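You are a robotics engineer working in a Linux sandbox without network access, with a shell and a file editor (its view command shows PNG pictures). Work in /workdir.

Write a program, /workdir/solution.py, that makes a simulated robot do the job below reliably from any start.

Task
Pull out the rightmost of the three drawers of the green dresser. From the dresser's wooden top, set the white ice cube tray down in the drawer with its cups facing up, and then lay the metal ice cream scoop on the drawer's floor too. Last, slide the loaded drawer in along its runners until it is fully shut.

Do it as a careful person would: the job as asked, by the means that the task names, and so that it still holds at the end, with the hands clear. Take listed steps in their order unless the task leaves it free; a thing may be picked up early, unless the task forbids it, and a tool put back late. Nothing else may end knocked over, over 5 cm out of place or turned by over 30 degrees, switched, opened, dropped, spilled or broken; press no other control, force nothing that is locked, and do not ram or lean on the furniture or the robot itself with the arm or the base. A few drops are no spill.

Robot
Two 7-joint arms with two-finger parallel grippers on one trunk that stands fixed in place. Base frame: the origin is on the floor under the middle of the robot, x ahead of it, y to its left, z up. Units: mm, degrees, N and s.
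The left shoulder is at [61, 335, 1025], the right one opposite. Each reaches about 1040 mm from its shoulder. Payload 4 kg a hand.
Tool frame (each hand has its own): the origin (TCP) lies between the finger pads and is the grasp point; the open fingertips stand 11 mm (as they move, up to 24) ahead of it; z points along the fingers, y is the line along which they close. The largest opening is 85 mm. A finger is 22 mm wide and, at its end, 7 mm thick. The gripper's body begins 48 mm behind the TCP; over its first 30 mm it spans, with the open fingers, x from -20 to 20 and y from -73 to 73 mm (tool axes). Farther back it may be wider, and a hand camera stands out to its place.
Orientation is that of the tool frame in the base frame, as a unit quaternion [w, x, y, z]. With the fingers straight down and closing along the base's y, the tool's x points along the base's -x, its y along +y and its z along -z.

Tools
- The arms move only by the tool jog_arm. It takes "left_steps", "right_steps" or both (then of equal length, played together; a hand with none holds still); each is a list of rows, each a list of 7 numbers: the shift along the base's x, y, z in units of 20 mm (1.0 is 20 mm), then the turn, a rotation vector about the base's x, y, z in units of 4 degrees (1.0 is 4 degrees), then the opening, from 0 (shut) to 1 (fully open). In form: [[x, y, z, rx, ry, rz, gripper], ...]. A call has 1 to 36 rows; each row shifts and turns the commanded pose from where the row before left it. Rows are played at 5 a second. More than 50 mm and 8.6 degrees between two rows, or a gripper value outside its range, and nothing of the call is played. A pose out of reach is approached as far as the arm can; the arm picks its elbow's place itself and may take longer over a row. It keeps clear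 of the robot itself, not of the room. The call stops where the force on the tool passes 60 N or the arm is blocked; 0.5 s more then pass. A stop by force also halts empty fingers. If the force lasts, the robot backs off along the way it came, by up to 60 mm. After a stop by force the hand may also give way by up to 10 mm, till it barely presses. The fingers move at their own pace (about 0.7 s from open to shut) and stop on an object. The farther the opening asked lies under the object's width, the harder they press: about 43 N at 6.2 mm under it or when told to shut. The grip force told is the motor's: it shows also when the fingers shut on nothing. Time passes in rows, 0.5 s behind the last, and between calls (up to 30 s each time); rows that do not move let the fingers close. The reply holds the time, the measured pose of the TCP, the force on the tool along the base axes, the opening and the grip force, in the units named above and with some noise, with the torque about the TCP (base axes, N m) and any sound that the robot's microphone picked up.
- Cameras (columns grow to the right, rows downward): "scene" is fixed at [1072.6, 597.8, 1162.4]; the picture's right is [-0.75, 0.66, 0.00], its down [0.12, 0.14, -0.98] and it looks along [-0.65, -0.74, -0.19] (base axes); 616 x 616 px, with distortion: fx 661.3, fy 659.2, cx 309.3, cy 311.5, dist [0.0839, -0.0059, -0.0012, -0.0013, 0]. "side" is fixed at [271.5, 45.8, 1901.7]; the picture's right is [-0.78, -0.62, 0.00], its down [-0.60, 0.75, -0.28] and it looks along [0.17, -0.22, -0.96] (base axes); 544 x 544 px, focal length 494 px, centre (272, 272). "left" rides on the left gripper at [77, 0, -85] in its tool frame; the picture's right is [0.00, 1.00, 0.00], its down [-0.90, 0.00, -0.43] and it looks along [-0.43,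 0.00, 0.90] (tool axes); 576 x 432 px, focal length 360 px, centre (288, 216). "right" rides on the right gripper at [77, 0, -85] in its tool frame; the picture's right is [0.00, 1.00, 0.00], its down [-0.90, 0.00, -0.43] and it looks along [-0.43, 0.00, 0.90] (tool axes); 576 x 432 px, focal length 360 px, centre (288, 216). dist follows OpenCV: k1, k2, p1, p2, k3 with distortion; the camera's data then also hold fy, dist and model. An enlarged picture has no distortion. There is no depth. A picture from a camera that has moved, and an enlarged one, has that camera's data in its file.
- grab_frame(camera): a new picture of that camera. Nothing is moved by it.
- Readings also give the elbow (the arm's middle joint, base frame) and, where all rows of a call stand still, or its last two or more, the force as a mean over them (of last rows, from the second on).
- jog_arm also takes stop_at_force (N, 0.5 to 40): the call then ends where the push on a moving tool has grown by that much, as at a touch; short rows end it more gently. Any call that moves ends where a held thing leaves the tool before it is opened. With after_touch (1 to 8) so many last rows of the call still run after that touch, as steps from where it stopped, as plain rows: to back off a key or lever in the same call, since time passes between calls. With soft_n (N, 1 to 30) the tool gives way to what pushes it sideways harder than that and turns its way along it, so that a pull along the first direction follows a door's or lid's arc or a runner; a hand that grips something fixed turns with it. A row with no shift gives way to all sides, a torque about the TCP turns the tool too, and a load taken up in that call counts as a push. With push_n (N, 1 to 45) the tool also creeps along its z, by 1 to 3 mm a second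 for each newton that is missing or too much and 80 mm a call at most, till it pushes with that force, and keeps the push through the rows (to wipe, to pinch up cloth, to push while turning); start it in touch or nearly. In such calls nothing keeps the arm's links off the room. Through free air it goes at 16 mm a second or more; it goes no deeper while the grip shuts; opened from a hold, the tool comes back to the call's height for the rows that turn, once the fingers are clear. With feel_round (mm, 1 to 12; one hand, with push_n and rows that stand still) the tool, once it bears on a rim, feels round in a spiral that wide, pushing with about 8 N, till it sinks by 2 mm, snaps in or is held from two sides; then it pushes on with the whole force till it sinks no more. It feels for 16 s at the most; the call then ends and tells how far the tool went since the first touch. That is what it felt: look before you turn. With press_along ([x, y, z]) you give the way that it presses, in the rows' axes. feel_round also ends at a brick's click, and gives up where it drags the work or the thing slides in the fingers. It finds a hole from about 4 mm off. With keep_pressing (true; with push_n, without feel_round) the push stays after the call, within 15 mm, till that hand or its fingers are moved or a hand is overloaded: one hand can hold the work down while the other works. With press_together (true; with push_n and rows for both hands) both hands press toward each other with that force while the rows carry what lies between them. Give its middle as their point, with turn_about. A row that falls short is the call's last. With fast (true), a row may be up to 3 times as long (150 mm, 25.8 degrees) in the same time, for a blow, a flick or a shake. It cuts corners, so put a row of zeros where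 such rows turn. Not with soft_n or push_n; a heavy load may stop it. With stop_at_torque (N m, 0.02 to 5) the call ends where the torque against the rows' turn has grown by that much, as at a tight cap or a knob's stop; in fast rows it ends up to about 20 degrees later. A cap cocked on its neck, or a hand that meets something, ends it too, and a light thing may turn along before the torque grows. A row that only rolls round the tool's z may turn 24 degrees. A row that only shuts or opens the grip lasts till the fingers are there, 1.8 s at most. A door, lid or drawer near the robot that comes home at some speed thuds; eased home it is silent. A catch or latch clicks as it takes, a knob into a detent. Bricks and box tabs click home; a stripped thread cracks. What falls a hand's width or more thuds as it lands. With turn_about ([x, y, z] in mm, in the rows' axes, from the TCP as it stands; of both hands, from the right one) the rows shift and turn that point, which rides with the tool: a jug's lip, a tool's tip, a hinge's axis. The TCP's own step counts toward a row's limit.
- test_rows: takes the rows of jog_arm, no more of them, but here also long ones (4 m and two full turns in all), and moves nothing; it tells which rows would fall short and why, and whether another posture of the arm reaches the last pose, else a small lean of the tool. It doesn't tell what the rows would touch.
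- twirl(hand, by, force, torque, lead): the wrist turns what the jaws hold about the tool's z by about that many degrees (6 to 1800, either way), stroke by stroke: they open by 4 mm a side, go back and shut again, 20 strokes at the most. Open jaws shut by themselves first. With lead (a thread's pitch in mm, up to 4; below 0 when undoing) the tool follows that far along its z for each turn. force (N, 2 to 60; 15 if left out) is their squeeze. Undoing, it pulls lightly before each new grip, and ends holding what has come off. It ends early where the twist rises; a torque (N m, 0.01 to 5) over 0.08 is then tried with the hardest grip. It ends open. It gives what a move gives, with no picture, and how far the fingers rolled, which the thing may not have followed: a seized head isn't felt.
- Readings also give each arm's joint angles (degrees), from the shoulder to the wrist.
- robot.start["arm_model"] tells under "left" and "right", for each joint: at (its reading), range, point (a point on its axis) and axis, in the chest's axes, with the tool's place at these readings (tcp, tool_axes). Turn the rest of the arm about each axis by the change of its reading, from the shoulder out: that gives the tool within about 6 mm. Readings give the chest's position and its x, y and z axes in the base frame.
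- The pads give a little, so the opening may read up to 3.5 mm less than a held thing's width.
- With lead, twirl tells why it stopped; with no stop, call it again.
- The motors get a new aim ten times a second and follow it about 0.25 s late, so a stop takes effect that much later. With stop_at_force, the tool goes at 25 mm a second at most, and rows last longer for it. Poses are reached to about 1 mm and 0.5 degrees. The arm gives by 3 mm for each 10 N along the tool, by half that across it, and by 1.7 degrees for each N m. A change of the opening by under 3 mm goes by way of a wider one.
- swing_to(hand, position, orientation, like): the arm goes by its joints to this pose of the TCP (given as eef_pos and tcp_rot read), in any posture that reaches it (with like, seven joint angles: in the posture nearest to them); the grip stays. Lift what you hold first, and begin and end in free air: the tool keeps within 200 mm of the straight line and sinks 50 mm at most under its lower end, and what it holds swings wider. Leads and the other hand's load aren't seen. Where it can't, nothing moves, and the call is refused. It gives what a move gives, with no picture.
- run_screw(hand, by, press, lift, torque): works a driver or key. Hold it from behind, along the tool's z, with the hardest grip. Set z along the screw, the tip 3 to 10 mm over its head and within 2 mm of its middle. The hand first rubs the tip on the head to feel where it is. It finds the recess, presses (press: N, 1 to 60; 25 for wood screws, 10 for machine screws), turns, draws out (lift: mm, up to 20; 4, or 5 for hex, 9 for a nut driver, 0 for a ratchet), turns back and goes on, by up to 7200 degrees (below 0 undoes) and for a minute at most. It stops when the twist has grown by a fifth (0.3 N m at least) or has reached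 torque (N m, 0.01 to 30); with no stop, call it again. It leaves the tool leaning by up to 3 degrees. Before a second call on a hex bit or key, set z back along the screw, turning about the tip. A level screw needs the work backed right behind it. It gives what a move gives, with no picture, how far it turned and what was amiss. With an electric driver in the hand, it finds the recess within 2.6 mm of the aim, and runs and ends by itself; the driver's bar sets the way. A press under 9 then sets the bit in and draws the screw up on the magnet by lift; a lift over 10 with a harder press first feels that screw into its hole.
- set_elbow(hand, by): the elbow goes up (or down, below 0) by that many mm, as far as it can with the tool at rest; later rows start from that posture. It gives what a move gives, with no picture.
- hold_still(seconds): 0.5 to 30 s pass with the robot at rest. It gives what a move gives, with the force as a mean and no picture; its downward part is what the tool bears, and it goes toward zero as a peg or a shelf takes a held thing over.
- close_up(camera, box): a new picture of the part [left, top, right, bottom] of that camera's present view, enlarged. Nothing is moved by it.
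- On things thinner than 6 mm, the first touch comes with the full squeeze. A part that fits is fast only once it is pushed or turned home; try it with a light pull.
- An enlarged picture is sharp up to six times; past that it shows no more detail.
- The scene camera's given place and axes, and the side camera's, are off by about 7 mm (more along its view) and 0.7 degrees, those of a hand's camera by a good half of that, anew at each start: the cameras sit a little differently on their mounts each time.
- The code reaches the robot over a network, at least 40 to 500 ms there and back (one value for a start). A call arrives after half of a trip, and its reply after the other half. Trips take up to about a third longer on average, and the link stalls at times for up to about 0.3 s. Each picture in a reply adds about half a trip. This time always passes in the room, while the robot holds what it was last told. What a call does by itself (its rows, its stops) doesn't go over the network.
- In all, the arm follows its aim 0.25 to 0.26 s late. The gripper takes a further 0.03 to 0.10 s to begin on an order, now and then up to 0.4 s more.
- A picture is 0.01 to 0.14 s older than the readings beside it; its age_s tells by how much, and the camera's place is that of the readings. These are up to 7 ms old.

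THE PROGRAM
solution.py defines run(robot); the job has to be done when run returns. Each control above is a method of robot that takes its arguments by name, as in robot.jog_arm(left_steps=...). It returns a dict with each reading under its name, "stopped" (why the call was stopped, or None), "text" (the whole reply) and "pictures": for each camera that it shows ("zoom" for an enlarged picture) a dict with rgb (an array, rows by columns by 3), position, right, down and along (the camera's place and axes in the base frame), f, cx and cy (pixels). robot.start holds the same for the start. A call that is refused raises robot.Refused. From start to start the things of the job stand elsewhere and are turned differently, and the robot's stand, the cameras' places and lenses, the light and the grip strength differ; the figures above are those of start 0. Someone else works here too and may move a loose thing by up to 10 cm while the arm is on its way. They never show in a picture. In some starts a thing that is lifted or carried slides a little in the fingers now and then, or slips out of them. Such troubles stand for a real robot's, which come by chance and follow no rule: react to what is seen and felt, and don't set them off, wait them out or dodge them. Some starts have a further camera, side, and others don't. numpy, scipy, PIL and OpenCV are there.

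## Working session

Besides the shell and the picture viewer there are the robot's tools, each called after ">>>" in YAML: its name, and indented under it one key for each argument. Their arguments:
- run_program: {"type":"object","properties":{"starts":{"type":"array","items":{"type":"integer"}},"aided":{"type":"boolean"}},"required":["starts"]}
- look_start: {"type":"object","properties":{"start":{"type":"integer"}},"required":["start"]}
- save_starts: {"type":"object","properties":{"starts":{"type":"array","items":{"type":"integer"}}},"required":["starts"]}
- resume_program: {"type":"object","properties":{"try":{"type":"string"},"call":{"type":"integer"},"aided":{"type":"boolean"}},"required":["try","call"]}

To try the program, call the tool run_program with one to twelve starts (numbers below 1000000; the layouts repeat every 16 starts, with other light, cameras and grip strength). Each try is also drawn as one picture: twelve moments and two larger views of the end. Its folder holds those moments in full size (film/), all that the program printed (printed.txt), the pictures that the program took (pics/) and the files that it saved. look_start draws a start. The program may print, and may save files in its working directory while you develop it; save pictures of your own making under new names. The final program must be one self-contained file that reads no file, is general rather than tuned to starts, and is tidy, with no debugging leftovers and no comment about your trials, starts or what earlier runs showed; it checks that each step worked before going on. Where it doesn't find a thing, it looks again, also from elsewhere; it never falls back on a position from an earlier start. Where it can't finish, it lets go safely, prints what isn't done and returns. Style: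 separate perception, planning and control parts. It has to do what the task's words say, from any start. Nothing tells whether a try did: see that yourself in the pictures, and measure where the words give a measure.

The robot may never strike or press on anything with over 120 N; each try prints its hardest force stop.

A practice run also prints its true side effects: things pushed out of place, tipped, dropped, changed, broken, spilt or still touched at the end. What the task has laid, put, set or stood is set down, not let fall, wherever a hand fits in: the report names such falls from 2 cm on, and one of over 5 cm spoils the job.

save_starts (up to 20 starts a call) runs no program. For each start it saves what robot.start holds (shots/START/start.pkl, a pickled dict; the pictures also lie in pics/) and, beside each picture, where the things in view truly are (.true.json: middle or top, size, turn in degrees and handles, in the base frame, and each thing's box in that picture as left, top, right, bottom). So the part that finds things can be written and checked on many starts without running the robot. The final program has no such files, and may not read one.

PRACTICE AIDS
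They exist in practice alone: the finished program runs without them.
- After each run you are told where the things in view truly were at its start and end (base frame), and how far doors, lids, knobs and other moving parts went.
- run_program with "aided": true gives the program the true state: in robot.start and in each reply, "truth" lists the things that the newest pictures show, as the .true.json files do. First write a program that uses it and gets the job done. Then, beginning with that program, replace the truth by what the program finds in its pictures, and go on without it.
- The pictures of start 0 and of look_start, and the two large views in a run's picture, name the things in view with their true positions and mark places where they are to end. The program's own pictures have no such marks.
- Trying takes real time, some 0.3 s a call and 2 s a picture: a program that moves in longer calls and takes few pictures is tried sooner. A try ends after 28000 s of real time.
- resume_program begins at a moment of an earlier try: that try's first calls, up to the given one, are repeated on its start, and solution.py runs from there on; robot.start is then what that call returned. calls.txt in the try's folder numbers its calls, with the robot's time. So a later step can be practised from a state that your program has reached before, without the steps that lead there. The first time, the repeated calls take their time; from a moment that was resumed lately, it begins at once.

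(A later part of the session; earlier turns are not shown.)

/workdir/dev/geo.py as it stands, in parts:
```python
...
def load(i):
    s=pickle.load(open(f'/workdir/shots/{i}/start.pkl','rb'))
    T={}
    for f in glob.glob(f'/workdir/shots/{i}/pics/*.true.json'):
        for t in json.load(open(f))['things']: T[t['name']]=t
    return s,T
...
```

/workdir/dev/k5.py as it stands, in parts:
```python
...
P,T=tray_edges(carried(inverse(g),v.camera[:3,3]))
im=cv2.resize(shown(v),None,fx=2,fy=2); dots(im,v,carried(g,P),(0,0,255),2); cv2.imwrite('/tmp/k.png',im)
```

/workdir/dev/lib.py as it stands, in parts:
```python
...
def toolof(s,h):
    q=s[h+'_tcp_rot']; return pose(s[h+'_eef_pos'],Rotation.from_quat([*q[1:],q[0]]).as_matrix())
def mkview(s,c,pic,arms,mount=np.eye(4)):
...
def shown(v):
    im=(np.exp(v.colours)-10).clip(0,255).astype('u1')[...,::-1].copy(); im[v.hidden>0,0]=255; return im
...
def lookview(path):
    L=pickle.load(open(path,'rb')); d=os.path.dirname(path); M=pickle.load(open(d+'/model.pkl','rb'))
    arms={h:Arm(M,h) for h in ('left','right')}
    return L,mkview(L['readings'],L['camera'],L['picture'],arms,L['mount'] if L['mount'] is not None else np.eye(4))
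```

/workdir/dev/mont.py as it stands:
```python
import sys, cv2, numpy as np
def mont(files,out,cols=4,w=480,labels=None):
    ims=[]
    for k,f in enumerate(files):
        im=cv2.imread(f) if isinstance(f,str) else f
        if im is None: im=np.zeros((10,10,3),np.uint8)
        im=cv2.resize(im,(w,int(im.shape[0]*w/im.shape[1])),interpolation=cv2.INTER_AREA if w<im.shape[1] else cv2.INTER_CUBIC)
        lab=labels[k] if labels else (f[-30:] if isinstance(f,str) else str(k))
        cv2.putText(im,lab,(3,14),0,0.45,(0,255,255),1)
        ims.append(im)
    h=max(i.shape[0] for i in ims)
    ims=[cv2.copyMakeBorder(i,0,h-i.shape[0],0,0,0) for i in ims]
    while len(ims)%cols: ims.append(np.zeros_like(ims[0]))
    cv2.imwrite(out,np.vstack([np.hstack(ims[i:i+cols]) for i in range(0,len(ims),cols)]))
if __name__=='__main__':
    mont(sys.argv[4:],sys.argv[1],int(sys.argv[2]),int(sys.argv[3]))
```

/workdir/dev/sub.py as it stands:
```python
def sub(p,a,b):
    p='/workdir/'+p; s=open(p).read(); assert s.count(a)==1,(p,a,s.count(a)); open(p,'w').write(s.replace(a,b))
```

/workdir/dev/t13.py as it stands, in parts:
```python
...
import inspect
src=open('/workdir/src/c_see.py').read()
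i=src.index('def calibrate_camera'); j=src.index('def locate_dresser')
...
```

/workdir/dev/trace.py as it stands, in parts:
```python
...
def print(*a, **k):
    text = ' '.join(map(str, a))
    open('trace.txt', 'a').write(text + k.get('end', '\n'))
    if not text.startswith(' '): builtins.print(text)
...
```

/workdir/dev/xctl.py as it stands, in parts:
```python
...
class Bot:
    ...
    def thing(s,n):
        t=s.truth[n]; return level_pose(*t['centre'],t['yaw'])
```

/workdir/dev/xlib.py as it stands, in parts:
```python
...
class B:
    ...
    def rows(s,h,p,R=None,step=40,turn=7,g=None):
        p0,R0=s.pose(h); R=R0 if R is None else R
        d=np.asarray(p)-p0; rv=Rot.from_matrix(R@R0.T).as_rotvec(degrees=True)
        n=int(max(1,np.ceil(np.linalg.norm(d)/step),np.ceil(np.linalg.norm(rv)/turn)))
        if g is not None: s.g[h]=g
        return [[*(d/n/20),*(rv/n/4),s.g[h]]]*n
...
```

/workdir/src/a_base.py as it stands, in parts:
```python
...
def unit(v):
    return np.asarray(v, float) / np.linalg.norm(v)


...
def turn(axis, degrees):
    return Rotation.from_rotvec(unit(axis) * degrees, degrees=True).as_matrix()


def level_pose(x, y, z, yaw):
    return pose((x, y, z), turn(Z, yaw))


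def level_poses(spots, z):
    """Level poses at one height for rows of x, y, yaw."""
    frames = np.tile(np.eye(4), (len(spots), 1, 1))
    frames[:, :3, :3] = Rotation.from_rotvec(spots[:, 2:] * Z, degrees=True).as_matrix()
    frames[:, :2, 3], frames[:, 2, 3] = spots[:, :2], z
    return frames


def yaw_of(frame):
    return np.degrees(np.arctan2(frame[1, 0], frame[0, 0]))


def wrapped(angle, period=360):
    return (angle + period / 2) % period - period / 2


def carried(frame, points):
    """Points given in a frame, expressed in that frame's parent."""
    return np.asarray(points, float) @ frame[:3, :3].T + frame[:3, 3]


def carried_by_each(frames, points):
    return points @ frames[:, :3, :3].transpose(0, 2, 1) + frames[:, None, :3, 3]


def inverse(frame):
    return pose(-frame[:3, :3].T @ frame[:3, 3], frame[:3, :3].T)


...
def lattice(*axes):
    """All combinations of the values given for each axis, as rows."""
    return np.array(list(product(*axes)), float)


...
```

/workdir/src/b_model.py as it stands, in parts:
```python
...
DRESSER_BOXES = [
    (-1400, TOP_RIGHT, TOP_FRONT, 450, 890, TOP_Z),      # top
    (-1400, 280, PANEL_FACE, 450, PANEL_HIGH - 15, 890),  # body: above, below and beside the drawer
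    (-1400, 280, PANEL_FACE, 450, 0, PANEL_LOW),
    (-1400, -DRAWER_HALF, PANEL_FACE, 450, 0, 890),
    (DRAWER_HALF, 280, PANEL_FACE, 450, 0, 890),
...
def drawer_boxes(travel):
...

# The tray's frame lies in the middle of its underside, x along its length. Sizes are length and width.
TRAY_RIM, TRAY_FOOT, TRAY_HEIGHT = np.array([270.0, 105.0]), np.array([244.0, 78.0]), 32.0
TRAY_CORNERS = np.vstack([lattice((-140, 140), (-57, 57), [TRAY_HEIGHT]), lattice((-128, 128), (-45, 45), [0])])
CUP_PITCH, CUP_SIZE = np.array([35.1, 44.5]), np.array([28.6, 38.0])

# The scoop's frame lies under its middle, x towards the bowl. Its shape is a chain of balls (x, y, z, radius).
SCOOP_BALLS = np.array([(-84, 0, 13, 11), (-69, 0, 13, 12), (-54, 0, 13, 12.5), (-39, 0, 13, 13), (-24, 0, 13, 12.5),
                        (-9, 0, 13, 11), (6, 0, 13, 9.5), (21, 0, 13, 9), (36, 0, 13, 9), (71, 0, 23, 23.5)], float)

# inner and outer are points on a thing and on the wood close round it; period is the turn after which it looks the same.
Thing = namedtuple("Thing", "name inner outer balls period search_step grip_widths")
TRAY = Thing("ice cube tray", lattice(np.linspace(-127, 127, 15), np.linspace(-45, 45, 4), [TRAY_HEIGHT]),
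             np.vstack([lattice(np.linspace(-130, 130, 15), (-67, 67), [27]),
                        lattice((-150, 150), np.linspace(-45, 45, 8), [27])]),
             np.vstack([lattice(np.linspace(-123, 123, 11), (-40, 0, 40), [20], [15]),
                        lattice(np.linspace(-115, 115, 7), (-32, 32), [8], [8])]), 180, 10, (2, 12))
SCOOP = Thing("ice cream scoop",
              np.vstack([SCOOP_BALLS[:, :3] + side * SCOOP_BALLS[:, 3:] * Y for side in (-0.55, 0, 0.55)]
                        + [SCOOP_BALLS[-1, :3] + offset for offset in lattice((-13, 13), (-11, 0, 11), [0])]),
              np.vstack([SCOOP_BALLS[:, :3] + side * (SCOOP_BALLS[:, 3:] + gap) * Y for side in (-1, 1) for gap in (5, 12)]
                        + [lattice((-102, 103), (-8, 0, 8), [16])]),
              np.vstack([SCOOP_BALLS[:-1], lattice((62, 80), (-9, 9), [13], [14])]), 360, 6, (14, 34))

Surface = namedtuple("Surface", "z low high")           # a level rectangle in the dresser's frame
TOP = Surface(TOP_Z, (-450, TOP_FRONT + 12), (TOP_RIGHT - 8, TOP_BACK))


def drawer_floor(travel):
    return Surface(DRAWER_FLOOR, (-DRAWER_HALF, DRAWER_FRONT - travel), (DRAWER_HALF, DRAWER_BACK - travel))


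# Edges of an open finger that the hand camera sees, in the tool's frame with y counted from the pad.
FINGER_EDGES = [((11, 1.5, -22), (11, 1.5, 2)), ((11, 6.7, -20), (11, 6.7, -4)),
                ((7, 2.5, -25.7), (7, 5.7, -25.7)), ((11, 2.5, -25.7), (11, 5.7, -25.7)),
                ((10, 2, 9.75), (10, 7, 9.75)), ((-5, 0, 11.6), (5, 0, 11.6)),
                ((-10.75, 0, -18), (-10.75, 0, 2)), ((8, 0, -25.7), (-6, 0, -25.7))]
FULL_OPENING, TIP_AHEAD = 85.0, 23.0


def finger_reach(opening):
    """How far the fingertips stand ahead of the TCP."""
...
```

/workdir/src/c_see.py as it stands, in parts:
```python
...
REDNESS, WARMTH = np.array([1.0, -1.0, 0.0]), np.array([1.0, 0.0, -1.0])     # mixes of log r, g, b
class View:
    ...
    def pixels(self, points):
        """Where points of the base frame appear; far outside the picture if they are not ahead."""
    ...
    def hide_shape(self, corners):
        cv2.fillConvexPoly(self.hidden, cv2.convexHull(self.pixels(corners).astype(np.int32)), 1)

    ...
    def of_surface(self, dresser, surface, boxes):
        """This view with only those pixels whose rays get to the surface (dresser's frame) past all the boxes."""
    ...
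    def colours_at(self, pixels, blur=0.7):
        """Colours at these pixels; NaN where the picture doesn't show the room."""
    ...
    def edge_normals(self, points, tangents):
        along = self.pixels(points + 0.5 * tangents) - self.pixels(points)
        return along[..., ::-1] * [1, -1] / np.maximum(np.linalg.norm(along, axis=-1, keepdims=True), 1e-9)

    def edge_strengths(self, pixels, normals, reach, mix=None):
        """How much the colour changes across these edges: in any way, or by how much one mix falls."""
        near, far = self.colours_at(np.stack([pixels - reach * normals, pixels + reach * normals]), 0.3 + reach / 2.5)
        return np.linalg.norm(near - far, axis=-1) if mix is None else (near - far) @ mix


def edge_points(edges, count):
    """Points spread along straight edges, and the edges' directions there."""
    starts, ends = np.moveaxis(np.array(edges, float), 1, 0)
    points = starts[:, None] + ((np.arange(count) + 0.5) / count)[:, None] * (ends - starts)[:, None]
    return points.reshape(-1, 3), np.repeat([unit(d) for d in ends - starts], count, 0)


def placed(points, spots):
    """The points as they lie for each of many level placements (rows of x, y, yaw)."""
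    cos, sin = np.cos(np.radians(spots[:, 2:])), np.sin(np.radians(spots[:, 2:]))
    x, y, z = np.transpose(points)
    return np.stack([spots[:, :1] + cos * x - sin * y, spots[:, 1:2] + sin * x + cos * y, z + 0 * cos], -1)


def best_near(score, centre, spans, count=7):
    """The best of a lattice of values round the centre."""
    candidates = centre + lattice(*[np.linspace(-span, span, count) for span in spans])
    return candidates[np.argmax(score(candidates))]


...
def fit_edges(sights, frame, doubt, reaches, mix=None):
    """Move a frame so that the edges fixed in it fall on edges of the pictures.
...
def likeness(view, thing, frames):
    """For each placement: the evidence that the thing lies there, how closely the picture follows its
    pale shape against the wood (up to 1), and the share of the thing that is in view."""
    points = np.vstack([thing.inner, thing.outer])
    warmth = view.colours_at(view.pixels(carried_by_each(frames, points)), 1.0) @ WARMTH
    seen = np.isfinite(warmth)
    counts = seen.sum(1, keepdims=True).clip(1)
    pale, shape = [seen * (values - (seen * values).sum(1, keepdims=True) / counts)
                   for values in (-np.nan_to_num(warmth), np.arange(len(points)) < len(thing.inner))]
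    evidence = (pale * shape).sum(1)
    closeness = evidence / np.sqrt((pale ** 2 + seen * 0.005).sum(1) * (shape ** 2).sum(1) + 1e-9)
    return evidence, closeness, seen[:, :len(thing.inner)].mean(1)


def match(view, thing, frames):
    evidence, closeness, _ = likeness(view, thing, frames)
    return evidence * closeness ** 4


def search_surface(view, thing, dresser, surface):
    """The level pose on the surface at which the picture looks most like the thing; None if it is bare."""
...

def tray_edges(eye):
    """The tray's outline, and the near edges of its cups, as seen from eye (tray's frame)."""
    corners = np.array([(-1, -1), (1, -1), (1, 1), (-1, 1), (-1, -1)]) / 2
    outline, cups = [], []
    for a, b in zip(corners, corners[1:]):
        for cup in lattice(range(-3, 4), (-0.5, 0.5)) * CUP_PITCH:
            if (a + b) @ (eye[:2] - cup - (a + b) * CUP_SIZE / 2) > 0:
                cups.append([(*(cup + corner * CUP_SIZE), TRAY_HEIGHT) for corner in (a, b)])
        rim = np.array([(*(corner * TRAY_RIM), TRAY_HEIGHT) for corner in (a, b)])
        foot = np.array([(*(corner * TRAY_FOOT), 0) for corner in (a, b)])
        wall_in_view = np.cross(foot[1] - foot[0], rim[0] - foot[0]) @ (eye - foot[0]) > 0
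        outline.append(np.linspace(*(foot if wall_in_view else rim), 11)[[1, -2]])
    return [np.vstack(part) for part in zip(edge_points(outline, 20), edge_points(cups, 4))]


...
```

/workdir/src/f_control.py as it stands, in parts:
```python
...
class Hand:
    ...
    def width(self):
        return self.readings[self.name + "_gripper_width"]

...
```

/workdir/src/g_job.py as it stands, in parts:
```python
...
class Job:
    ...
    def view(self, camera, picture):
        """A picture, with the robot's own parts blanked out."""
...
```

```bash
cd /workdir/dev; cat > data.py <<'E'
from lib import *
def truthpose(L,th):
    for t in L['truth'] or []:
        if t['name']==th.name: return inverse(L['dresser'])@level_pose(*t['centre'][:2],920 if t['foot_top_z'][0]>850 else 688,t['yaw'])
def allooks(pat='0[1-9][0-9]_*'):
    for f in sorted(glob.glob(f'/workdir/runs/{pat}/look*.pkl')):
        yield f
E
cat > k8.py <<'E'
from data import *
out=[];names=[]
def crop(v,D,p):
    g=lattice(np.arange(-60,60,.6),np.arange(-120,120,.6),[14])[:,[1,0,2]].reshape(200,400,3)
    px=np.float32(v.pixels(carried(D@p,g))); im=cv2.remap(shown(v),px,None,cv2.INTER_CUBIC); return im
L,v=lookview('../runs/013_start15/look044.pkl'); out.append(crop(v,L['dresser'],level_pose(116,-130,688,174)))
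seen={}
for f in allooks():
    L=pickle.load(open(f,'rb')); p=truthpose(L,SCOOP)
    if p is None or p[2,3]>800 or L['readings'][L['camera']+'_eef_pos'][2]<900: continue
    L,v=lookview(f); im=crop(v,L['dresser'],p); cv2.putText(im,f[14:-4],(2,14),0,.5,(0,255,255),1); out.append(im)
print(len(out)); out=out[:18]
while len(out)%3: out.append(out[0]*0)
cv2.imwrite('/tmp/k.png',np.vstack([np.hstack(out[i:i+3]) for i in range(0,len(out),3)]))
E
python3 k8.py
```

```text
16
```

View /tmp/k.png

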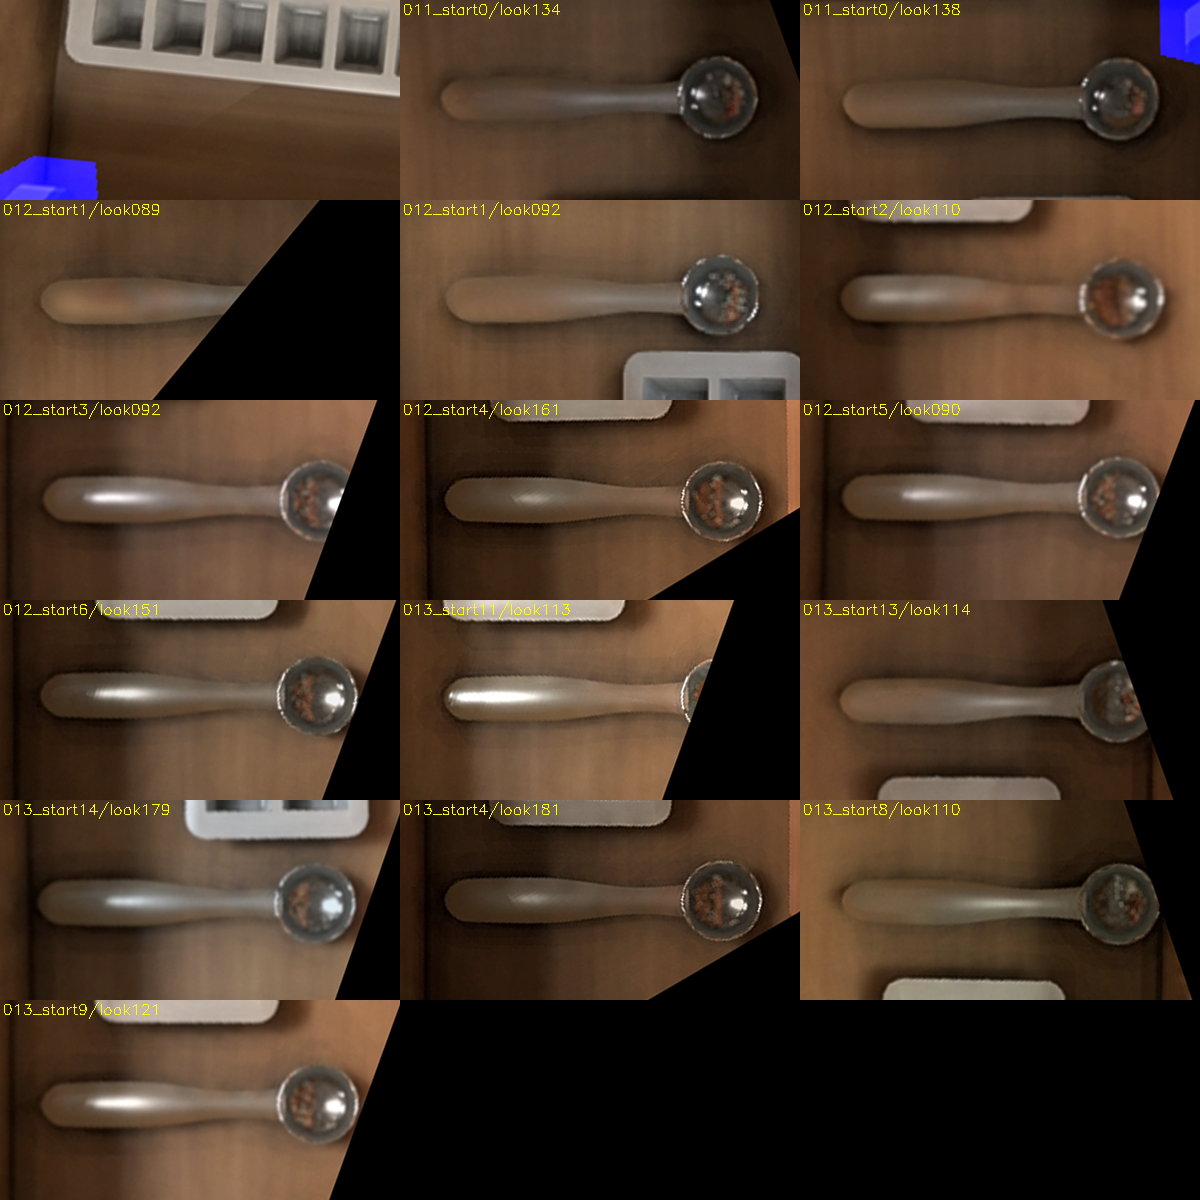

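```bash
cd /workdir/dev; python3 - <<'E'
from sub import sub
s=open('/workdir/src/b_model.py').read()
a=s.index("# The tray's frame lies"); b=s.index("Surface = namedtuple")
s=s[:a]+'''# The tray's frame lies in the middle of its underside, x along its length. Sizes are length and width.
TRAY_RIM, TRAY_FOOT, TRAY_HEIGHT = np.array([270.0, 105.0]), np.array([244.0, 78.0]), 32.0
TRAY_CORNERS = np.vstack([lattice((-140, 140), (-57, 57), [TRAY_HEIGHT]), lattice((-128, 128), (-45, 45), [0])])
CUP_PITCH, CUP_SIZE = np.array([35.1, 44.5]), np.array([28.6, 38.0])

# The scoop's frame lies under its middle, x towards the bowl. Its handle is a chain of balls (x, y, z, radius).
HANDLE = np.array([(-84, 0, 13, 10.8), (-69, 0, 13, 12.5), (-54, 0, 13, 13), (-39, 0, 13, 13), (-24, 0, 13, 12.3),
                   (-9, 0, 13, 10.8), (6, 0, 13, 9.2), (21, 0, 13, 8.4), (36, 0, 13, 8.6)])
BOWL, BOWL_RADIUS = np.array([71.0, 0.0, 25.0]), 23.8


def edge_points(edges, count):
    """Points spread along straight edges, and the edges' directions there."""
    starts, ends = np.moveaxis(np.array(edges, float), 1, 0)
    points = starts[:, None] + ((np.arange(count) + 0.5) / count)[:, None] * (ends - starts)[:, None]
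    return points.reshape(-1, 3), np.repeat([unit(d) for d in ends - starts], count, 0)


def joined(*edge_sets):
    return [np.vstack(part) for part in zip(*edge_sets)]


def tray_edges(eye):
    """The tray's outline, and the near edges of its cups, as seen from eye (tray's frame)."""
    corners = np.array([(-1, -1), (1, -1), (1, 1), (-1, 1), (-1, -1)]) / 2
    outline, cups = [], []
    for a, b in zip(corners, corners[1:]):
        for cup in lattice(range(-3, 4), (-0.5, 0.5)) * CUP_PITCH:
            if (a + b) @ (eye[:2] - cup - (a + b) * CUP_SIZE / 2) > 0:
                cups.append([(*(cup + corner * CUP_SIZE), TRAY_HEIGHT) for corner in (a, b)])
        rim = np.array([(*(corner * TRAY_RIM), TRAY_HEIGHT) for corner in (a, b)])
        foot = np.array([(*(corner * TRAY_FOOT), 0) for corner in (a, b)])
        wall_in_view = np.cross(foot[1] - foot[0], rim[0] - foot[0]) @ (eye - foot[0]) > 0
        outline.append(np.linspace(*(foot if wall_in_view else rim), 11)[[1, -2]])
    return joined(edge_points(outline, 20), edge_points(cups, 4))


def scoop_edges(eye):
    """The outline of the scoop's handle and the rim of its bowl, as seen from eye (scoop's frame)."""
    centres, radii = HANDLE[:, :3], HANDLE[:, 3:]
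    across = unit(np.cross(X, eye - centres[0]))
    back = unit(np.cross(across, eye - centres[0]))
    tail = [centres[0] + radii[0] * (np.cos(a) * across + np.sin(a) * back) for a in np.linspace(0, np.pi, 7)[1:-1]]
    handle = np.vstack([(centres + radii * across)[::-1], tail, centres - radii * across])
    rim = np.array([BOWL + BOWL_RADIUS * turn(Z, angle) @ X for angle in range(0, 361, 10)])
    return joined(edge_points(list(zip(handle, handle[1:])), 3), edge_points(list(zip(rim, rim[1:])), 1))


# inner and outer are points on a thing and on the wood close round it; balls cover it;
# period is the turn after which it looks the same.
Thing = namedtuple("Thing", "name inner outer edges balls period search_step grip_widths")
TRAY = Thing(
    name="ice cube tray", edges=tray_edges, period=180, search_step=10, grip_widths=(2, 12),
    inner=lattice(np.linspace(-127, 127, 15), np.linspace(-45, 45, 4), [TRAY_HEIGHT]),
    outer=np.vstack([lattice(np.linspace(-125, 125, 15), (-62, 62), [TRAY_HEIGHT]),
                     lattice((-145, 145), np.linspace(-42, 42, 8), [TRAY_HEIGHT])]),
    balls=np.vstack([lattice(np.linspace(-123, 123, 11), (-40, 0, 40), [20], [15]),
                     lattice(np.linspace(-115, 115, 7), (-32, 32), [8], [8])]))
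SCOOP = Thing(
    name="ice cream scoop", edges=scoop_edges, period=360, search_step=6, grip_widths=(14, 34),
    inner=np.vstack([HANDLE[:, :3] + side * HANDLE[:, 3:] * Y for side in (-0.55, 0, 0.55)]
                    + [BOWL + lattice((-13, 0, 13), (-12, 0, 12), [-2])]),
    outer=np.vstack([HANDLE[:, :3] + side * (HANDLE[:, 3:] + gap) * Y + 4 * Z for side, gap in product((-1, 1), (5, 12))]
                    + [BOWL + lattice([0], (-36, -29, 29, 36), [0]), lattice((-102, 103), (-8, 0, 8), [20])]),
    balls=np.vstack([HANDLE, lattice((62, 80), (-9, 9), [13], [14])]))

'''+s[b:]
open('/workdir/src/b_model.py','w').write(s)
s=open('/workdir/src/c_see.py').read()
a=s.index("def edge_points"); b=s.index("def placed")
s=s[:a]+s[b:]
a=s.index("def tray_edges")
s=s[:a]+'''def fit_thing(view, thing, frame, changes, doubt):
    """The thing's pose from its edges, and the share of them that was met.

    The fit starts from the best of the given changes of the frame.
    """
    eye = carried(inverse(frame), view.camera[:3, 3])
    scale = view.focal[0] / np.linalg.norm(eye)
    points, tangents = thing.edges(eye)
    normals = view.edge_normals(carried(frame, points), tangents @ frame[:3, :3].T)
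    strengths = view.edge_strengths(view.pixels(carried_by_each(frame @ changes, points)), normals, 2 * scale)
    frame = frame @ changes[np.nan_to_num(strengths).clip(max=0.5).mean(1).argmax()]
    sight = view, *thing.edges(carried(inverse(frame), view.camera[:3, 3]))
    return fit_edges([sight], frame, np.array(doubt), np.array([3.5, 3, 3]) * max(scale, 1))


def settle(view, thing, frame):
    """The level pose near this one that fits the picture best, and the share of its edges that was met."""
    spot = best_near(lambda spots: match(view, thing, frame @ level_poses(spots, 0)), np.zeros(3), (4, 8, 4))
    changes = level_poses(spot + lattice(np.linspace(-12, 12, 13), np.linspace(-6, 6, 9), np.linspace(-4, 4, 9)), 0)
    return fit_thing(view, thing, frame, changes, [4, 4, 0, 0, 0, 2])


def find_thing(view, thing, dresser, surface, expected=None):
    """The thing's pose on the surface (dresser's frame), or None unless it is made out for sure.

    Where it is expected, a part of it in view will do.
    """
    frame = search_surface(view, thing, dresser, surface)
    if frame is None:
        return None
    frame, closeness = settle(view, thing, frame)
'''
open('/workdir/src/c_see.py','w').write(s)
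sub('src/c_see.py',"""    points = np.vstack([thing.inner, thing.outer])
    warmth = view.colours_at(view.pixels(carried_by_each(frames, points)), 1.0) @ WARMTH
""","""    inner, outer = carried_by_each(frames, thing.inner), carried_by_each(frames, thing.outer)
    outwards = (thing.outer - thing.outer.clip(thing.inner.min(0), thing.inner.max(0))) * [1, 1, 0]
    on_near_side = ((view.camera[:3, 3] - outer) * (outwards @ frames[:, :3, :3].transpose(0, 2, 1))).sum(-1) > 0
    outer[..., 2] -= on_near_side * thing.outer[:, 2]
    warmth = view.colours_at(view.pixels(np.hstack([inner, outer])), 1.0) @ WARMTH
""")
sub('src/c_see.py',"np.arange(len(points)) < len(thing.inner)","np.arange(seen.shape[1]) < len(thing.inner)")
E
cat > e1.py <<'E'
from data import *
import multiprocessing as mp
def prep(L,v,th,su,tr=None):
    w=v.of_surface(L['dresser'],su,DRESSER_BOXES+drawer_boxes(L['travel']))
    if th is SCOOP and tr is not None: w.hide_shape(carried(L['dresser']@tr,TRAY_CORNERS))
    return w
def one(f):
    L,v=lookview(f); D=L['dresser']; rows=[]
    if L['readings'][L['camera']+'_eef_pos'][2]<900: return rows
    T={th.name:truthpose(L,th) for th in (TRAY,SCOOP)}
    for th in (TRAY,SCOOP):
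        for su in (TOP,drawer_floor(L['travel'])):
            w=prep(L,v,th,su,T[TRAY.name]); t=T[th.name]
            if t is not None and abs(t[2,3]-su.z)>20: t=None
            def rec(kind,g):
                g,met=settle(w,th,g); ev,cl,sh=likeness(w,th,g[None]); riv=likeness(w,th,g@level_poses(np.array([(30,0,0),(-30,0,0),(0,0,th.period/2)]),0))[1].max()
                e=None
                if t is not None: d=inverse(t)@inverse(D)@g; e=np.r_[d[:2,3],wrapped(yaw_of(d),th.period)]
                rows.append(dict(f=f[14:-4],th=th.name[-5:],z=su.z,kind=kind,met=met,cl=cl[0],sh=sh[0],ev=ev[0],riv=riv,err=e,tsh=0 if t is None else likeness(w,th,(D@t)[None])[2][0]))
            t0=time.time(); g=search_surface(w,th,D,su)
            if g is not None: rec('free',g); rows[-1]['t']=time.time()-t0
            if t is not None: rec('exp',D@t@level_pose(4,-3,0,2))
    return rows
if __name__=='__main__':
    with mp.Pool(2) as p: R=sum(p.map(one,list(allooks(*sys.argv[1:])),4),[])
    pickle.dump(R,open('/tmp/e1.pkl','wb')); print(len(R))
E
ls ../runs/01*/look*.pkl | wc -l; time OMP_NUM_THREADS=1 python3 e1.py
```

```text
421
Still running in the background as job /tmp/bash_jobs.1000/bae4e314e88a (pid 4069).
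```

```bash
cd /workdir; python3 - <<'E'
import glob,re
for f in sorted(glob.glob('runs/012*/printed.txt')+glob.glob('runs/013*/trace.txt')):
    last={}; n=None; out=[]; tr=0; pos=''
    for l in open(f):
        m=re.match(r'\s+\[(\d+)\]',l)
        if m: n=m.group(1)
        if 'grip 0' in l: out.append('G'+n)
        if 'slipped' in l: out.append('SLIP')
        m=re.search(r'truth +(tray|scoop) \[(.*?)\]',l)
        if m:
            p=[round(float(x)) for x in m.group(2).split()]; k=m.group(1)
            if k not in last or max(abs(a-b) for a,b in zip(p,last[k]))>2: out.append('%s@%s%s'%(k[0],n,p))
            last[k]=p
    print(f[5:16],' '.join(out).replace(', ',',')[:520])
E
```

```text
012_start1/ t@5[45,253,920,-4] s@5[-186,99,920,-39] G8 G27 t@38[61,80,920,0] G47 t@61[54,-105,688,0] G75 s@89[-117,-36,687,-90] G98 t@103[53,163,688,0] s@103[-117,233,687,-90]
012_start2/ t@6[47,198,920,179] s@6[-147,52,920,-11] G9 t@25[105,204,920,179] G28 t@39[91,140,920,-180] G48 t@62[53,-70,688,-180] G77 s@88[19,81,920,2] G96 s@110[-124,-33,687,90] G116 t@121[53,154,688,-180] s@121[-125,192,687,90] G126 G136
012_start3/ t@5[-36,193,920,-70] s@5[-335,66,920,170] G8 G26 t@40[55,-103,688,0] G54 s@65[13,81,920,179] G78 t@92[73,-150,688,1] s@92[-125,-92,687,90] G101 t@106[74,118,688,1] s@106[-124,175,687,90]
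012_start4/ t@6[119,199,920,1] s@6[-158,218,920,-140] G9 t@29[80,286,920,4] G67 t@78[19,78,920,0] G87 t@101[56,-72,688,0] G117 SLIP s@125[-77,124,919,-148] G133 SLIP G147 s@161[-124,-62,688,91] G177 t@182[56,152,688,0] s@182[-124,163,688,91]
012_start5/ t@5[86,166,920,-64] s@5[-78,291,920,85] G8 G27 t@41[55,-102,688,180] G57 s@68[7,80,919,180] G76 s@90[-123,-102,687,89] G98 t@103[54,163,688,180] s@103[-123,164,687,89]
012_start6/ t@6[-31,126,920,-13] s@6[-136,325,920,124] G9 G89 t@103[54,-103,688,0] G118 s@129[14,80,920,-179] G137 s@151[-125,-98,687,90] G159 t@164[54,164,688,0] s@164[-124,168,687,90]
013_start10 t@6[121,237,920,-42] s@6[-180,186,920,-124] G9 G28 t@42[-56,-70,688,0] G61 s@72[16,79,919,-179] G80 s@91[25,80,920,-179] G99 SLIP s@110[22,81,919,180] G118 s@129[18,79,920,180] G137 s@148[14,80,919,180] G156 s@167[18,79,920,-178] G175 s@186[14,80,920,-179] G194 s@205[20,79,920,-179] G213 s@224[14,80,920,-179] G232 s@243[18,78,920,-179] G251 SLIP s@257[26,80,919,180] G265 s@276[22,78,919,-178] G284 s@295[18,79,920,-179] G303 s@314[14,79,920,-179] G322
013_start11 t@6[9,259,920,99] s@6[-212,223,920,103] G9 G32 t@43[20,80,920,180] G51 t@65[54,-103,688,180] G77 s@88[19,79,919,136] G99 s@113[-124,-63,688,90] G122 t@127[55,164,688,180] s@127[-123,204,688,90]
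013_start12 t@6[2,331,920,175] s@6[-207,72,920,-125] G9
013_start13 t@5[64,243,920,-103] s@5[-366,82,920,-74] G8 G27 G42 t@56[55,-103,688,180] s@66[-286,103,920,-102] G79 s@90[16,78,920,-136] G100 s@114[-124,-119,688,-90] G123 t@128[54,163,688,180] s@128[-124,148,688,-90]
013_start14 t@9[83,197,920,19] s@9[-126,205,920,-81] G12 G33 SLIP t@39[83,191,920,20] G49 G76 t@90[54,-60,688,0] s@103[-176,276,920,-77] G116 G143 s@154[25,81,920,0] G165 s@179[-118,-109,688,91] G186 t@191[55,208,688,0] s@191[-116,159,688,91]
013_start15 t@6[97,292,920,-169] s@6[-37,100,920,-42] G9 G29 t@43[55,-59,688,180]
013_start4/ t@6[119,199,920,1] s@6[-158,218,920,-140] G9 G32 t@43[20,78,920,0] G52 t@66[53,-74,688,0] G88 SLIP s@95[-144,208,915,-134] G103 SLIP s@109[-131,199,914,-129] G117 SLIP s@124[-120,177,919,-127] G132 s@143[16,78,919,-179] G153 SLIP s@159[25,76,919,-179] G167 s@181[-124,-62,687,90] G189 t@194[54,152,688,0] s@194[-124,163,687,90]
013_start7/ t@6[126,169,920,-163] s@6[-185,186,920,-129] G9 t@27[81,215,920,-165] G41 SLIP G55 t@69[54,-75,688,180]
013_start8/ t@6[77,277,920,-49] s@6[-229,81,920,-98] G9 G29 t@40[20,80,920,0] G49 t@63[55,-103,688,0] G75 s@86[15,74,919,-134] G96 s@110[-125,-115,687,-91] G119 t@124[55,166,688,0] s@124[-124,153,687,-91]
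013_start9/ t@6[54,280,920,19] s@6[-307,110,920,-26] G9 G27 t@38[21,82,920,0] G47 t@61[57,-102,688,0] s@72[-265,138,920,-40] G85 s@96[18,80,920,3] G107 s@121[-126,-97,688,90] G131 t@136[57,166,688,0] s@136[-125,172,688,90]
```

```bash
cd /workdir; cat /tmp/bash_jobs.1000/bae4e314e88a/stdout | tail -30; cat /tmp/bash_jobs.1000/bae4e314e88a/stderr | tail; wc src/*.py; cat src/a_base.py src/b_model.py
```

```text
421
1664

real	14m44.809s
user	25m40.802s
sys	1m17.766s
  115   434  3373 src/a_base.py
  146  1175  8635 src/b_model.py
  283  1882 15691 src/c_see.py
  205  1343 11448 src/d_kin.py
  184  1341 10553 src/e_plan.py
  102   487  4658 src/f_control.py
  271  1329 12639 src/g_job.py
 1306  7991 66997 total
"""Put the ice cube tray and the ice cream scoop away in the dresser's right drawer.

Units are mm, degrees and N. Poses are 4 x 4 matrices. The dresser's frame has its origin on the
floor under the top's front edge, at the right drawer's knob: x runs to the right along the front,
y into the dresser and z up.

Parts: geometry, models, perception, planning, control, the job.
"""
from collections import namedtuple
from copy import copy
from itertools import product

import cv2
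import numpy as np
from scipy.optimize import least_squares
from scipy.spatial.transform import Rotation

# ================================================================================================
# Geometry
# ================================================================================================

X, Y, Z = np.eye(3)


def unit(v):
    return np.asarray(v, float) / np.linalg.norm(v)


def pose(position=(0, 0, 0), rotation=np.eye(3)):
    matrix = np.eye(4)
    matrix[:3, :3], matrix[:3, 3] = rotation, position
    return matrix


def turn(axis, degrees):
    return Rotation.from_rotvec(unit(axis) * degrees, degrees=True).as_matrix()


def level_pose(x, y, z, yaw):
    return pose((x, y, z), turn(Z, yaw))


def level_poses(spots, z):
    """Level poses at one height for rows of x, y, yaw."""
    frames = np.tile(np.eye(4), (len(spots), 1, 1))
    frames[:, :3, :3] = Rotation.from_rotvec(spots[:, 2:] * Z, degrees=True).as_matrix()
    frames[:, :2, 3], frames[:, 2, 3] = spots[:, :2], z
    return frames


def yaw_of(frame):
    return np.degrees(np.arctan2(frame[1, 0], frame[0, 0]))


def wrapped(angle, period=360):
    return (angle + period / 2) % period - period / 2


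def carried(frame, points):
    """Points given in a frame, expressed in that frame's parent."""
    return np.asarray(points, float) @ frame[:3, :3].T + frame[:3, 3]


def carried_by_each(frames, points):
    return points @ frames[:, :3, :3].transpose(0, 2, 1) + frames[:, None, :3, 3]


def inverse(frame):
    return pose(-frame[:3, :3].T @ frame[:3, 3], frame[:3, :3].T)


def shifted(frame, offset):
    return pose(frame[:3, 3] + offset, frame[:3, :3])


def backed(tool, distance):
    """The tool's pose drawn back along its fingers."""
    return shifted(tool, -distance * tool[:3, 2])


def tool_pose(position, pointing, closing):
    z = unit(pointing)
    y = unit(closing - (closing @ z) * z)
    return pose(position, np.column_stack([np.cross(y, z), y, z]))


def difference(a, b):
    """Shift and rotation vector that lead from pose a to pose b."""
    spin = Rotation.from_matrix(b[:3, :3] @ a[:3, :3].T).as_rotvec(degrees=True)
    return b[:3, 3] - a[:3, 3], spin


def apart(a, b):
    """Distance and angle between two poses."""
    return np.linalg.norm(difference(a, b), axis=1)


def between(a, b, count):
    """Poses in equal steps from a (left out) to b."""
    shift, spin = difference(a, b)
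    share = np.arange(1, count + 1)[:, None] / count
    steps = np.tile(np.eye(4), (count, 1, 1))
    steps[:, :3, :3] = Rotation.from_rotvec(share * spin, degrees=True).as_matrix() @ a[:3, :3]
    steps[:, :3, 3] = a[:3, 3] + share * shift
    return steps


def lattice(*axes):
    """All combinations of the values given for each axis, as rows."""
    return np.array(list(product(*axes)), float)


class Trouble(Exception):
    """A step could not be done."""


# ================================================================================================
# Models: sizes of the furniture, the things and the robot
# ================================================================================================

TOP_Z, TOP_UNDER = 920.0, 893.0
KNOB, KNOB_RADII = np.array([0.0, 0.0, 760.0]), np.array([21.5, 12.0, 21.5])
TOP_FRONT, TOP_RIGHT, TOP_BACK = 7.5, 298.5, 415.0
PANEL_HALF, PANEL_FACE, PANEL_BACK, PANEL_LOW, PANEL_HIGH = 224.0, 30.0, 48.0, 660.0, 862.0    # the drawer's front
DRAWER_HALF, DRAWER_FRONT, DRAWER_BACK, DRAWER_FLOOR, DRAWER_RIM = 205.0, 58.0, 368.0, 688.0, 816.0   # its inside
DRAWER_TRAVEL = 280.0

DRESSER_BOXES = [
    (-1400, TOP_RIGHT, TOP_FRONT, 450, 890, TOP_Z),      # top
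    (-1400, 280, PANEL_FACE, 450, PANEL_HIGH - 15, 890),  # body: above, below and beside the drawer
    (-1400, 280, PANEL_FACE, 450, 0, PANEL_LOW),
    (-1400, -DRAWER_HALF, PANEL_FACE, 450, 0, 890),
    (DRAWER_HALF, 280, PANEL_FACE, 450, 0, 890),
    (-1400, -400, -15, 450, 0, 800),                     # the other knobs
    (-1400, 280, -15, 450, 0, 600),
    (-1400, 1500, TOP_BACK, 900, 0, 2500),               # back and wall
    (-1400, 290, 245, 450, 1230, 2500),                  # shelves
    (260, 292, 230, 450, TOP_Z, 2500),                   # side panel
    (-1400, -450, 35, 450, TOP_Z, 940),                  # cutting board
    (-1400, -480, 50, 450, TOP_Z, 1060),                 # what stands on it
    (-500, -365, 265, 450, TOP_Z, 1160),                 # crock of spoons
]
THINGS_BOX = (-1400, TOP_RIGHT, TOP_FRONT, 450, TOP_Z, TOP_Z + 35)     # whatever lies on the top
STAND_BOXES = [
    (-80, 170, -460, 460, 0, 740),                       # bench
    (-75, -15, -30, 30, 740, 1700),                      # mast
    (-80, 100, -90, 90, 1440, 1700),                     # head
    (10, 110, 280, 380, 740, 1070),                      # feet of the arms
    (10, 110, -380, -280, 740, 1070),
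    (-900, -250, -1200, 1200, 0, 2500),                  # the unseen room behind
]


def drawer_boxes(travel):
    face, front = PANEL_FACE - travel, DRAWER_FRONT - travel
    return [(-PANEL_HALF, PANEL_HALF, face, PANEL_BACK - travel, PANEL_LOW, PANEL_HIGH),
            (-DRAWER_HALF, DRAWER_HALF, face, front, PANEL_LOW, DRAWER_RIM),
            (-DRAWER_HALF - 12, -DRAWER_HALF, face, DRAWER_BACK, PANEL_LOW, DRAWER_RIM),
            (DRAWER_HALF, DRAWER_HALF + 12, face, DRAWER_BACK, PANEL_LOW, DRAWER_RIM),
            (-DRAWER_HALF, DRAWER_HALF, DRAWER_BACK - travel, DRAWER_BACK, PANEL_LOW, DRAWER_RIM),
            (-20, 20, face - 42, face, KNOB[2] - 20, KNOB[2] + 20)]


# Balls that cover an arm: (joint, next joint, share of the way, radius), and (x, y, z, radius) on the tool.
LINK_BALLS = [(1, 3, 0.0, 65), (1, 3, 0.25, 55), (1, 3, 0.5, 55), (1, 3, 0.75, 58),
              (3, 5, 0.0, 68), (3, 5, 0.25, 58), (3, 5, 0.5, 50), (3, 5, 0.75, 50), (3, 5, 1.0, 60)]
HAND_BALLS = np.array([(0, 0, -255, 48), (0, 0, -205, 44), (0, 0, -160, 44), (0, 0, -115, 42), (0, 0, -80, 30),
                       (0, 46, -68, 24), (0, -46, -68, 24), (77, 0, -92, 22), (-45, 0, -103, 22),
                       (57, 26, -152, 24), (57, -26, -152, 24)], float)
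FINGER_BALLS = np.array([(0, side * y, z, radius) for side in (-1, 1)
                         for y, z, radius in ((52, -32, 20), (44, 0, 16), (12, 8, 18))], float)
LINKS, NOT_FINGERS = slice(len(LINK_BALLS)), slice(len(LINK_BALLS) + len(HAND_BALLS))
LEAST_GAP, SWING_GAP, ROUTE_GAP, SELF_GAP, LEAST_SLACK = 6.0, 20.0, 45.0, 10.0, 5.0


# The tray's frame lies in the middle of its underside, x along its length. Sizes are length and width.
TRAY_RIM, TRAY_FOOT, TRAY_HEIGHT = np.array([270.0, 105.0]), np.array([244.0, 78.0]), 32.0
TRAY_CORNERS = np.vstack([lattice((-140, 140), (-57, 57), [TRAY_HEIGHT]), lattice((-128, 128), (-45, 45), [0])])
CUP_PITCH, CUP_SIZE = np.array([35.1, 44.5]), np.array([28.6, 38.0])

# The scoop's frame lies under its middle, x towards the bowl. Its handle is a chain of balls (x, y, z, radius).
HANDLE = np.array([(-84, 0, 13, 10.8), (-69, 0, 13, 12.5), (-54, 0, 13, 13), (-39, 0, 13, 13), (-24, 0, 13, 12.3),
                   (-9, 0, 13, 10.8), (6, 0, 13, 9.2), (21, 0, 13, 8.4), (36, 0, 13, 8.6)])
BOWL, BOWL_RADIUS = np.array([71.0, 0.0, 25.0]), 23.8


def edge_points(edges, count):
    """Points spread along straight edges, and the edges' directions there."""
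    starts, ends = np.moveaxis(np.array(edges, float), 1, 0)
    points = starts[:, None] + ((np.arange(count) + 0.5) / count)[:, None] * (ends - starts)[:, None]
    return points.reshape(-1, 3), np.repeat([unit(d) for d in ends - starts], count, 0)


def joined(*edge_sets):
    return [np.vstack(part) for part in zip(*edge_sets)]


def tray_edges(eye):
    """The tray's outline, and the near edges of its cups, as seen from eye (tray's frame)."""
    corners = np.array([(-1, -1), (1, -1), (1, 1), (-1, 1), (-1, -1)]) / 2
    outline, cups = [], []
    for a, b in zip(corners, corners[1:]):
        for cup in lattice(range(-3, 4), (-0.5, 0.5)) * CUP_PITCH:
            if (a + b) @ (eye[:2] - cup - (a + b) * CUP_SIZE / 2) > 0:
                cups.append([(*(cup + corner * CUP_SIZE), TRAY_HEIGHT) for corner in (a, b)])
        rim = np.array([(*(corner * TRAY_RIM), TRAY_HEIGHT) for corner in (a, b)])
        foot = np.array([(*(corner * TRAY_FOOT), 0) for corner in (a, b)])
        wall_in_view = np.cross(foot[1] - foot[0], rim[0] - foot[0]) @ (eye - foot[0]) > 0
        outline.append(np.linspace(*(foot if wall_in_view else rim), 11)[[1, -2]])
    return joined(edge_points(outline, 20), edge_points(cups, 4))


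def scoop_edges(eye):
    """The outline of the scoop's handle and the rim of its bowl, as seen from eye (scoop's frame)."""
    centres, radii = HANDLE[:, :3], HANDLE[:, 3:]
    across = unit(np.cross(X, eye - centres[0]))
    back = unit(np.cross(across, eye - centres[0]))
    tail = [centres[0] + radii[0] * (np.cos(a) * across + np.sin(a) * back) for a in np.linspace(0, np.pi, 7)[1:-1]]
    handle = np.vstack([(centres + radii * across)[::-1], tail, centres - radii * across])
    rim = np.array([BOWL + BOWL_RADIUS * turn(Z, angle) @ X for angle in range(0, 361, 10)])
    return joined(edge_points(list(zip(handle, handle[1:])), 3), edge_points(list(zip(rim, rim[1:])), 1))


# inner and outer are points on a thing and on the wood close round it; balls cover it;
# period is the turn after which it looks the same.
Thing = namedtuple("Thing", "name inner outer edges balls period search_step grip_widths")
TRAY = Thing(
    name="ice cube tray", edges=tray_edges, period=180, search_step=10, grip_widths=(2, 12),
    inner=lattice(np.linspace(-127, 127, 15), np.linspace(-45, 45, 4), [TRAY_HEIGHT]),
    outer=np.vstack([lattice(np.linspace(-125, 125, 15), (-62, 62), [TRAY_HEIGHT]),
                     lattice((-145, 145), np.linspace(-42, 42, 8), [TRAY_HEIGHT])]),
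    balls=np.vstack([lattice(np.linspace(-123, 123, 11), (-40, 0, 40), [20], [15]),
                     lattice(np.linspace(-115, 115, 7), (-32, 32), [8], [8])]))
SCOOP = Thing(
    name="ice cream scoop", edges=scoop_edges, period=360, search_step=6, grip_widths=(14, 34),
    inner=np.vstack([HANDLE[:, :3] + side * HANDLE[:, 3:] * Y for side in (-0.55, 0, 0.55)]
                    + [BOWL + lattice((-13, 0, 13), (-12, 0, 12), [-2])]),
    outer=np.vstack([HANDLE[:, :3] + side * (HANDLE[:, 3:] + gap) * Y + 4 * Z for side, gap in product((-1, 1), (5, 12))]
                    + [BOWL + lattice([0], (-36, -29, 29, 36), [0]), lattice((-102, 103), (-8, 0, 8), [20])]),
    balls=np.vstack([HANDLE, lattice((62, 80), (-9, 9), [13], [14])]))

Surface = namedtuple("Surface", "z low high")           # a level rectangle in the dresser's frame
TOP = Surface(TOP_Z, (-450, TOP_FRONT + 12), (TOP_RIGHT - 8, TOP_BACK))


def drawer_floor(travel):
    return Surface(DRAWER_FLOOR, (-DRAWER_HALF, DRAWER_FRONT - travel), (DRAWER_HALF, DRAWER_BACK - travel))


# Edges of an open finger that the hand camera sees, in the tool's frame with y counted from the pad.
FINGER_EDGES = [((11, 1.5, -22), (11, 1.5, 2)), ((11, 6.7, -20), (11, 6.7, -4)),
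                ((7, 2.5, -25.7), (7, 5.7, -25.7)), ((11, 2.5, -25.7), (11, 5.7, -25.7)),
                ((10, 2, 9.75), (10, 7, 9.75)), ((-5, 0, 11.6), (5, 0, 11.6)),
                ((-10.75, 0, -18), (-10.75, 0, 2)), ((8, 0, -25.7), (-6, 0, -25.7))]
FULL_OPENING, TIP_AHEAD = 85.0, 23.0


def finger_reach(opening):
    """How far the fingertips stand ahead of the TCP."""
    return min(24.0, np.sqrt(57.0 ** 2 - (opening / 2 - 5) ** 2) - 32.0)
```

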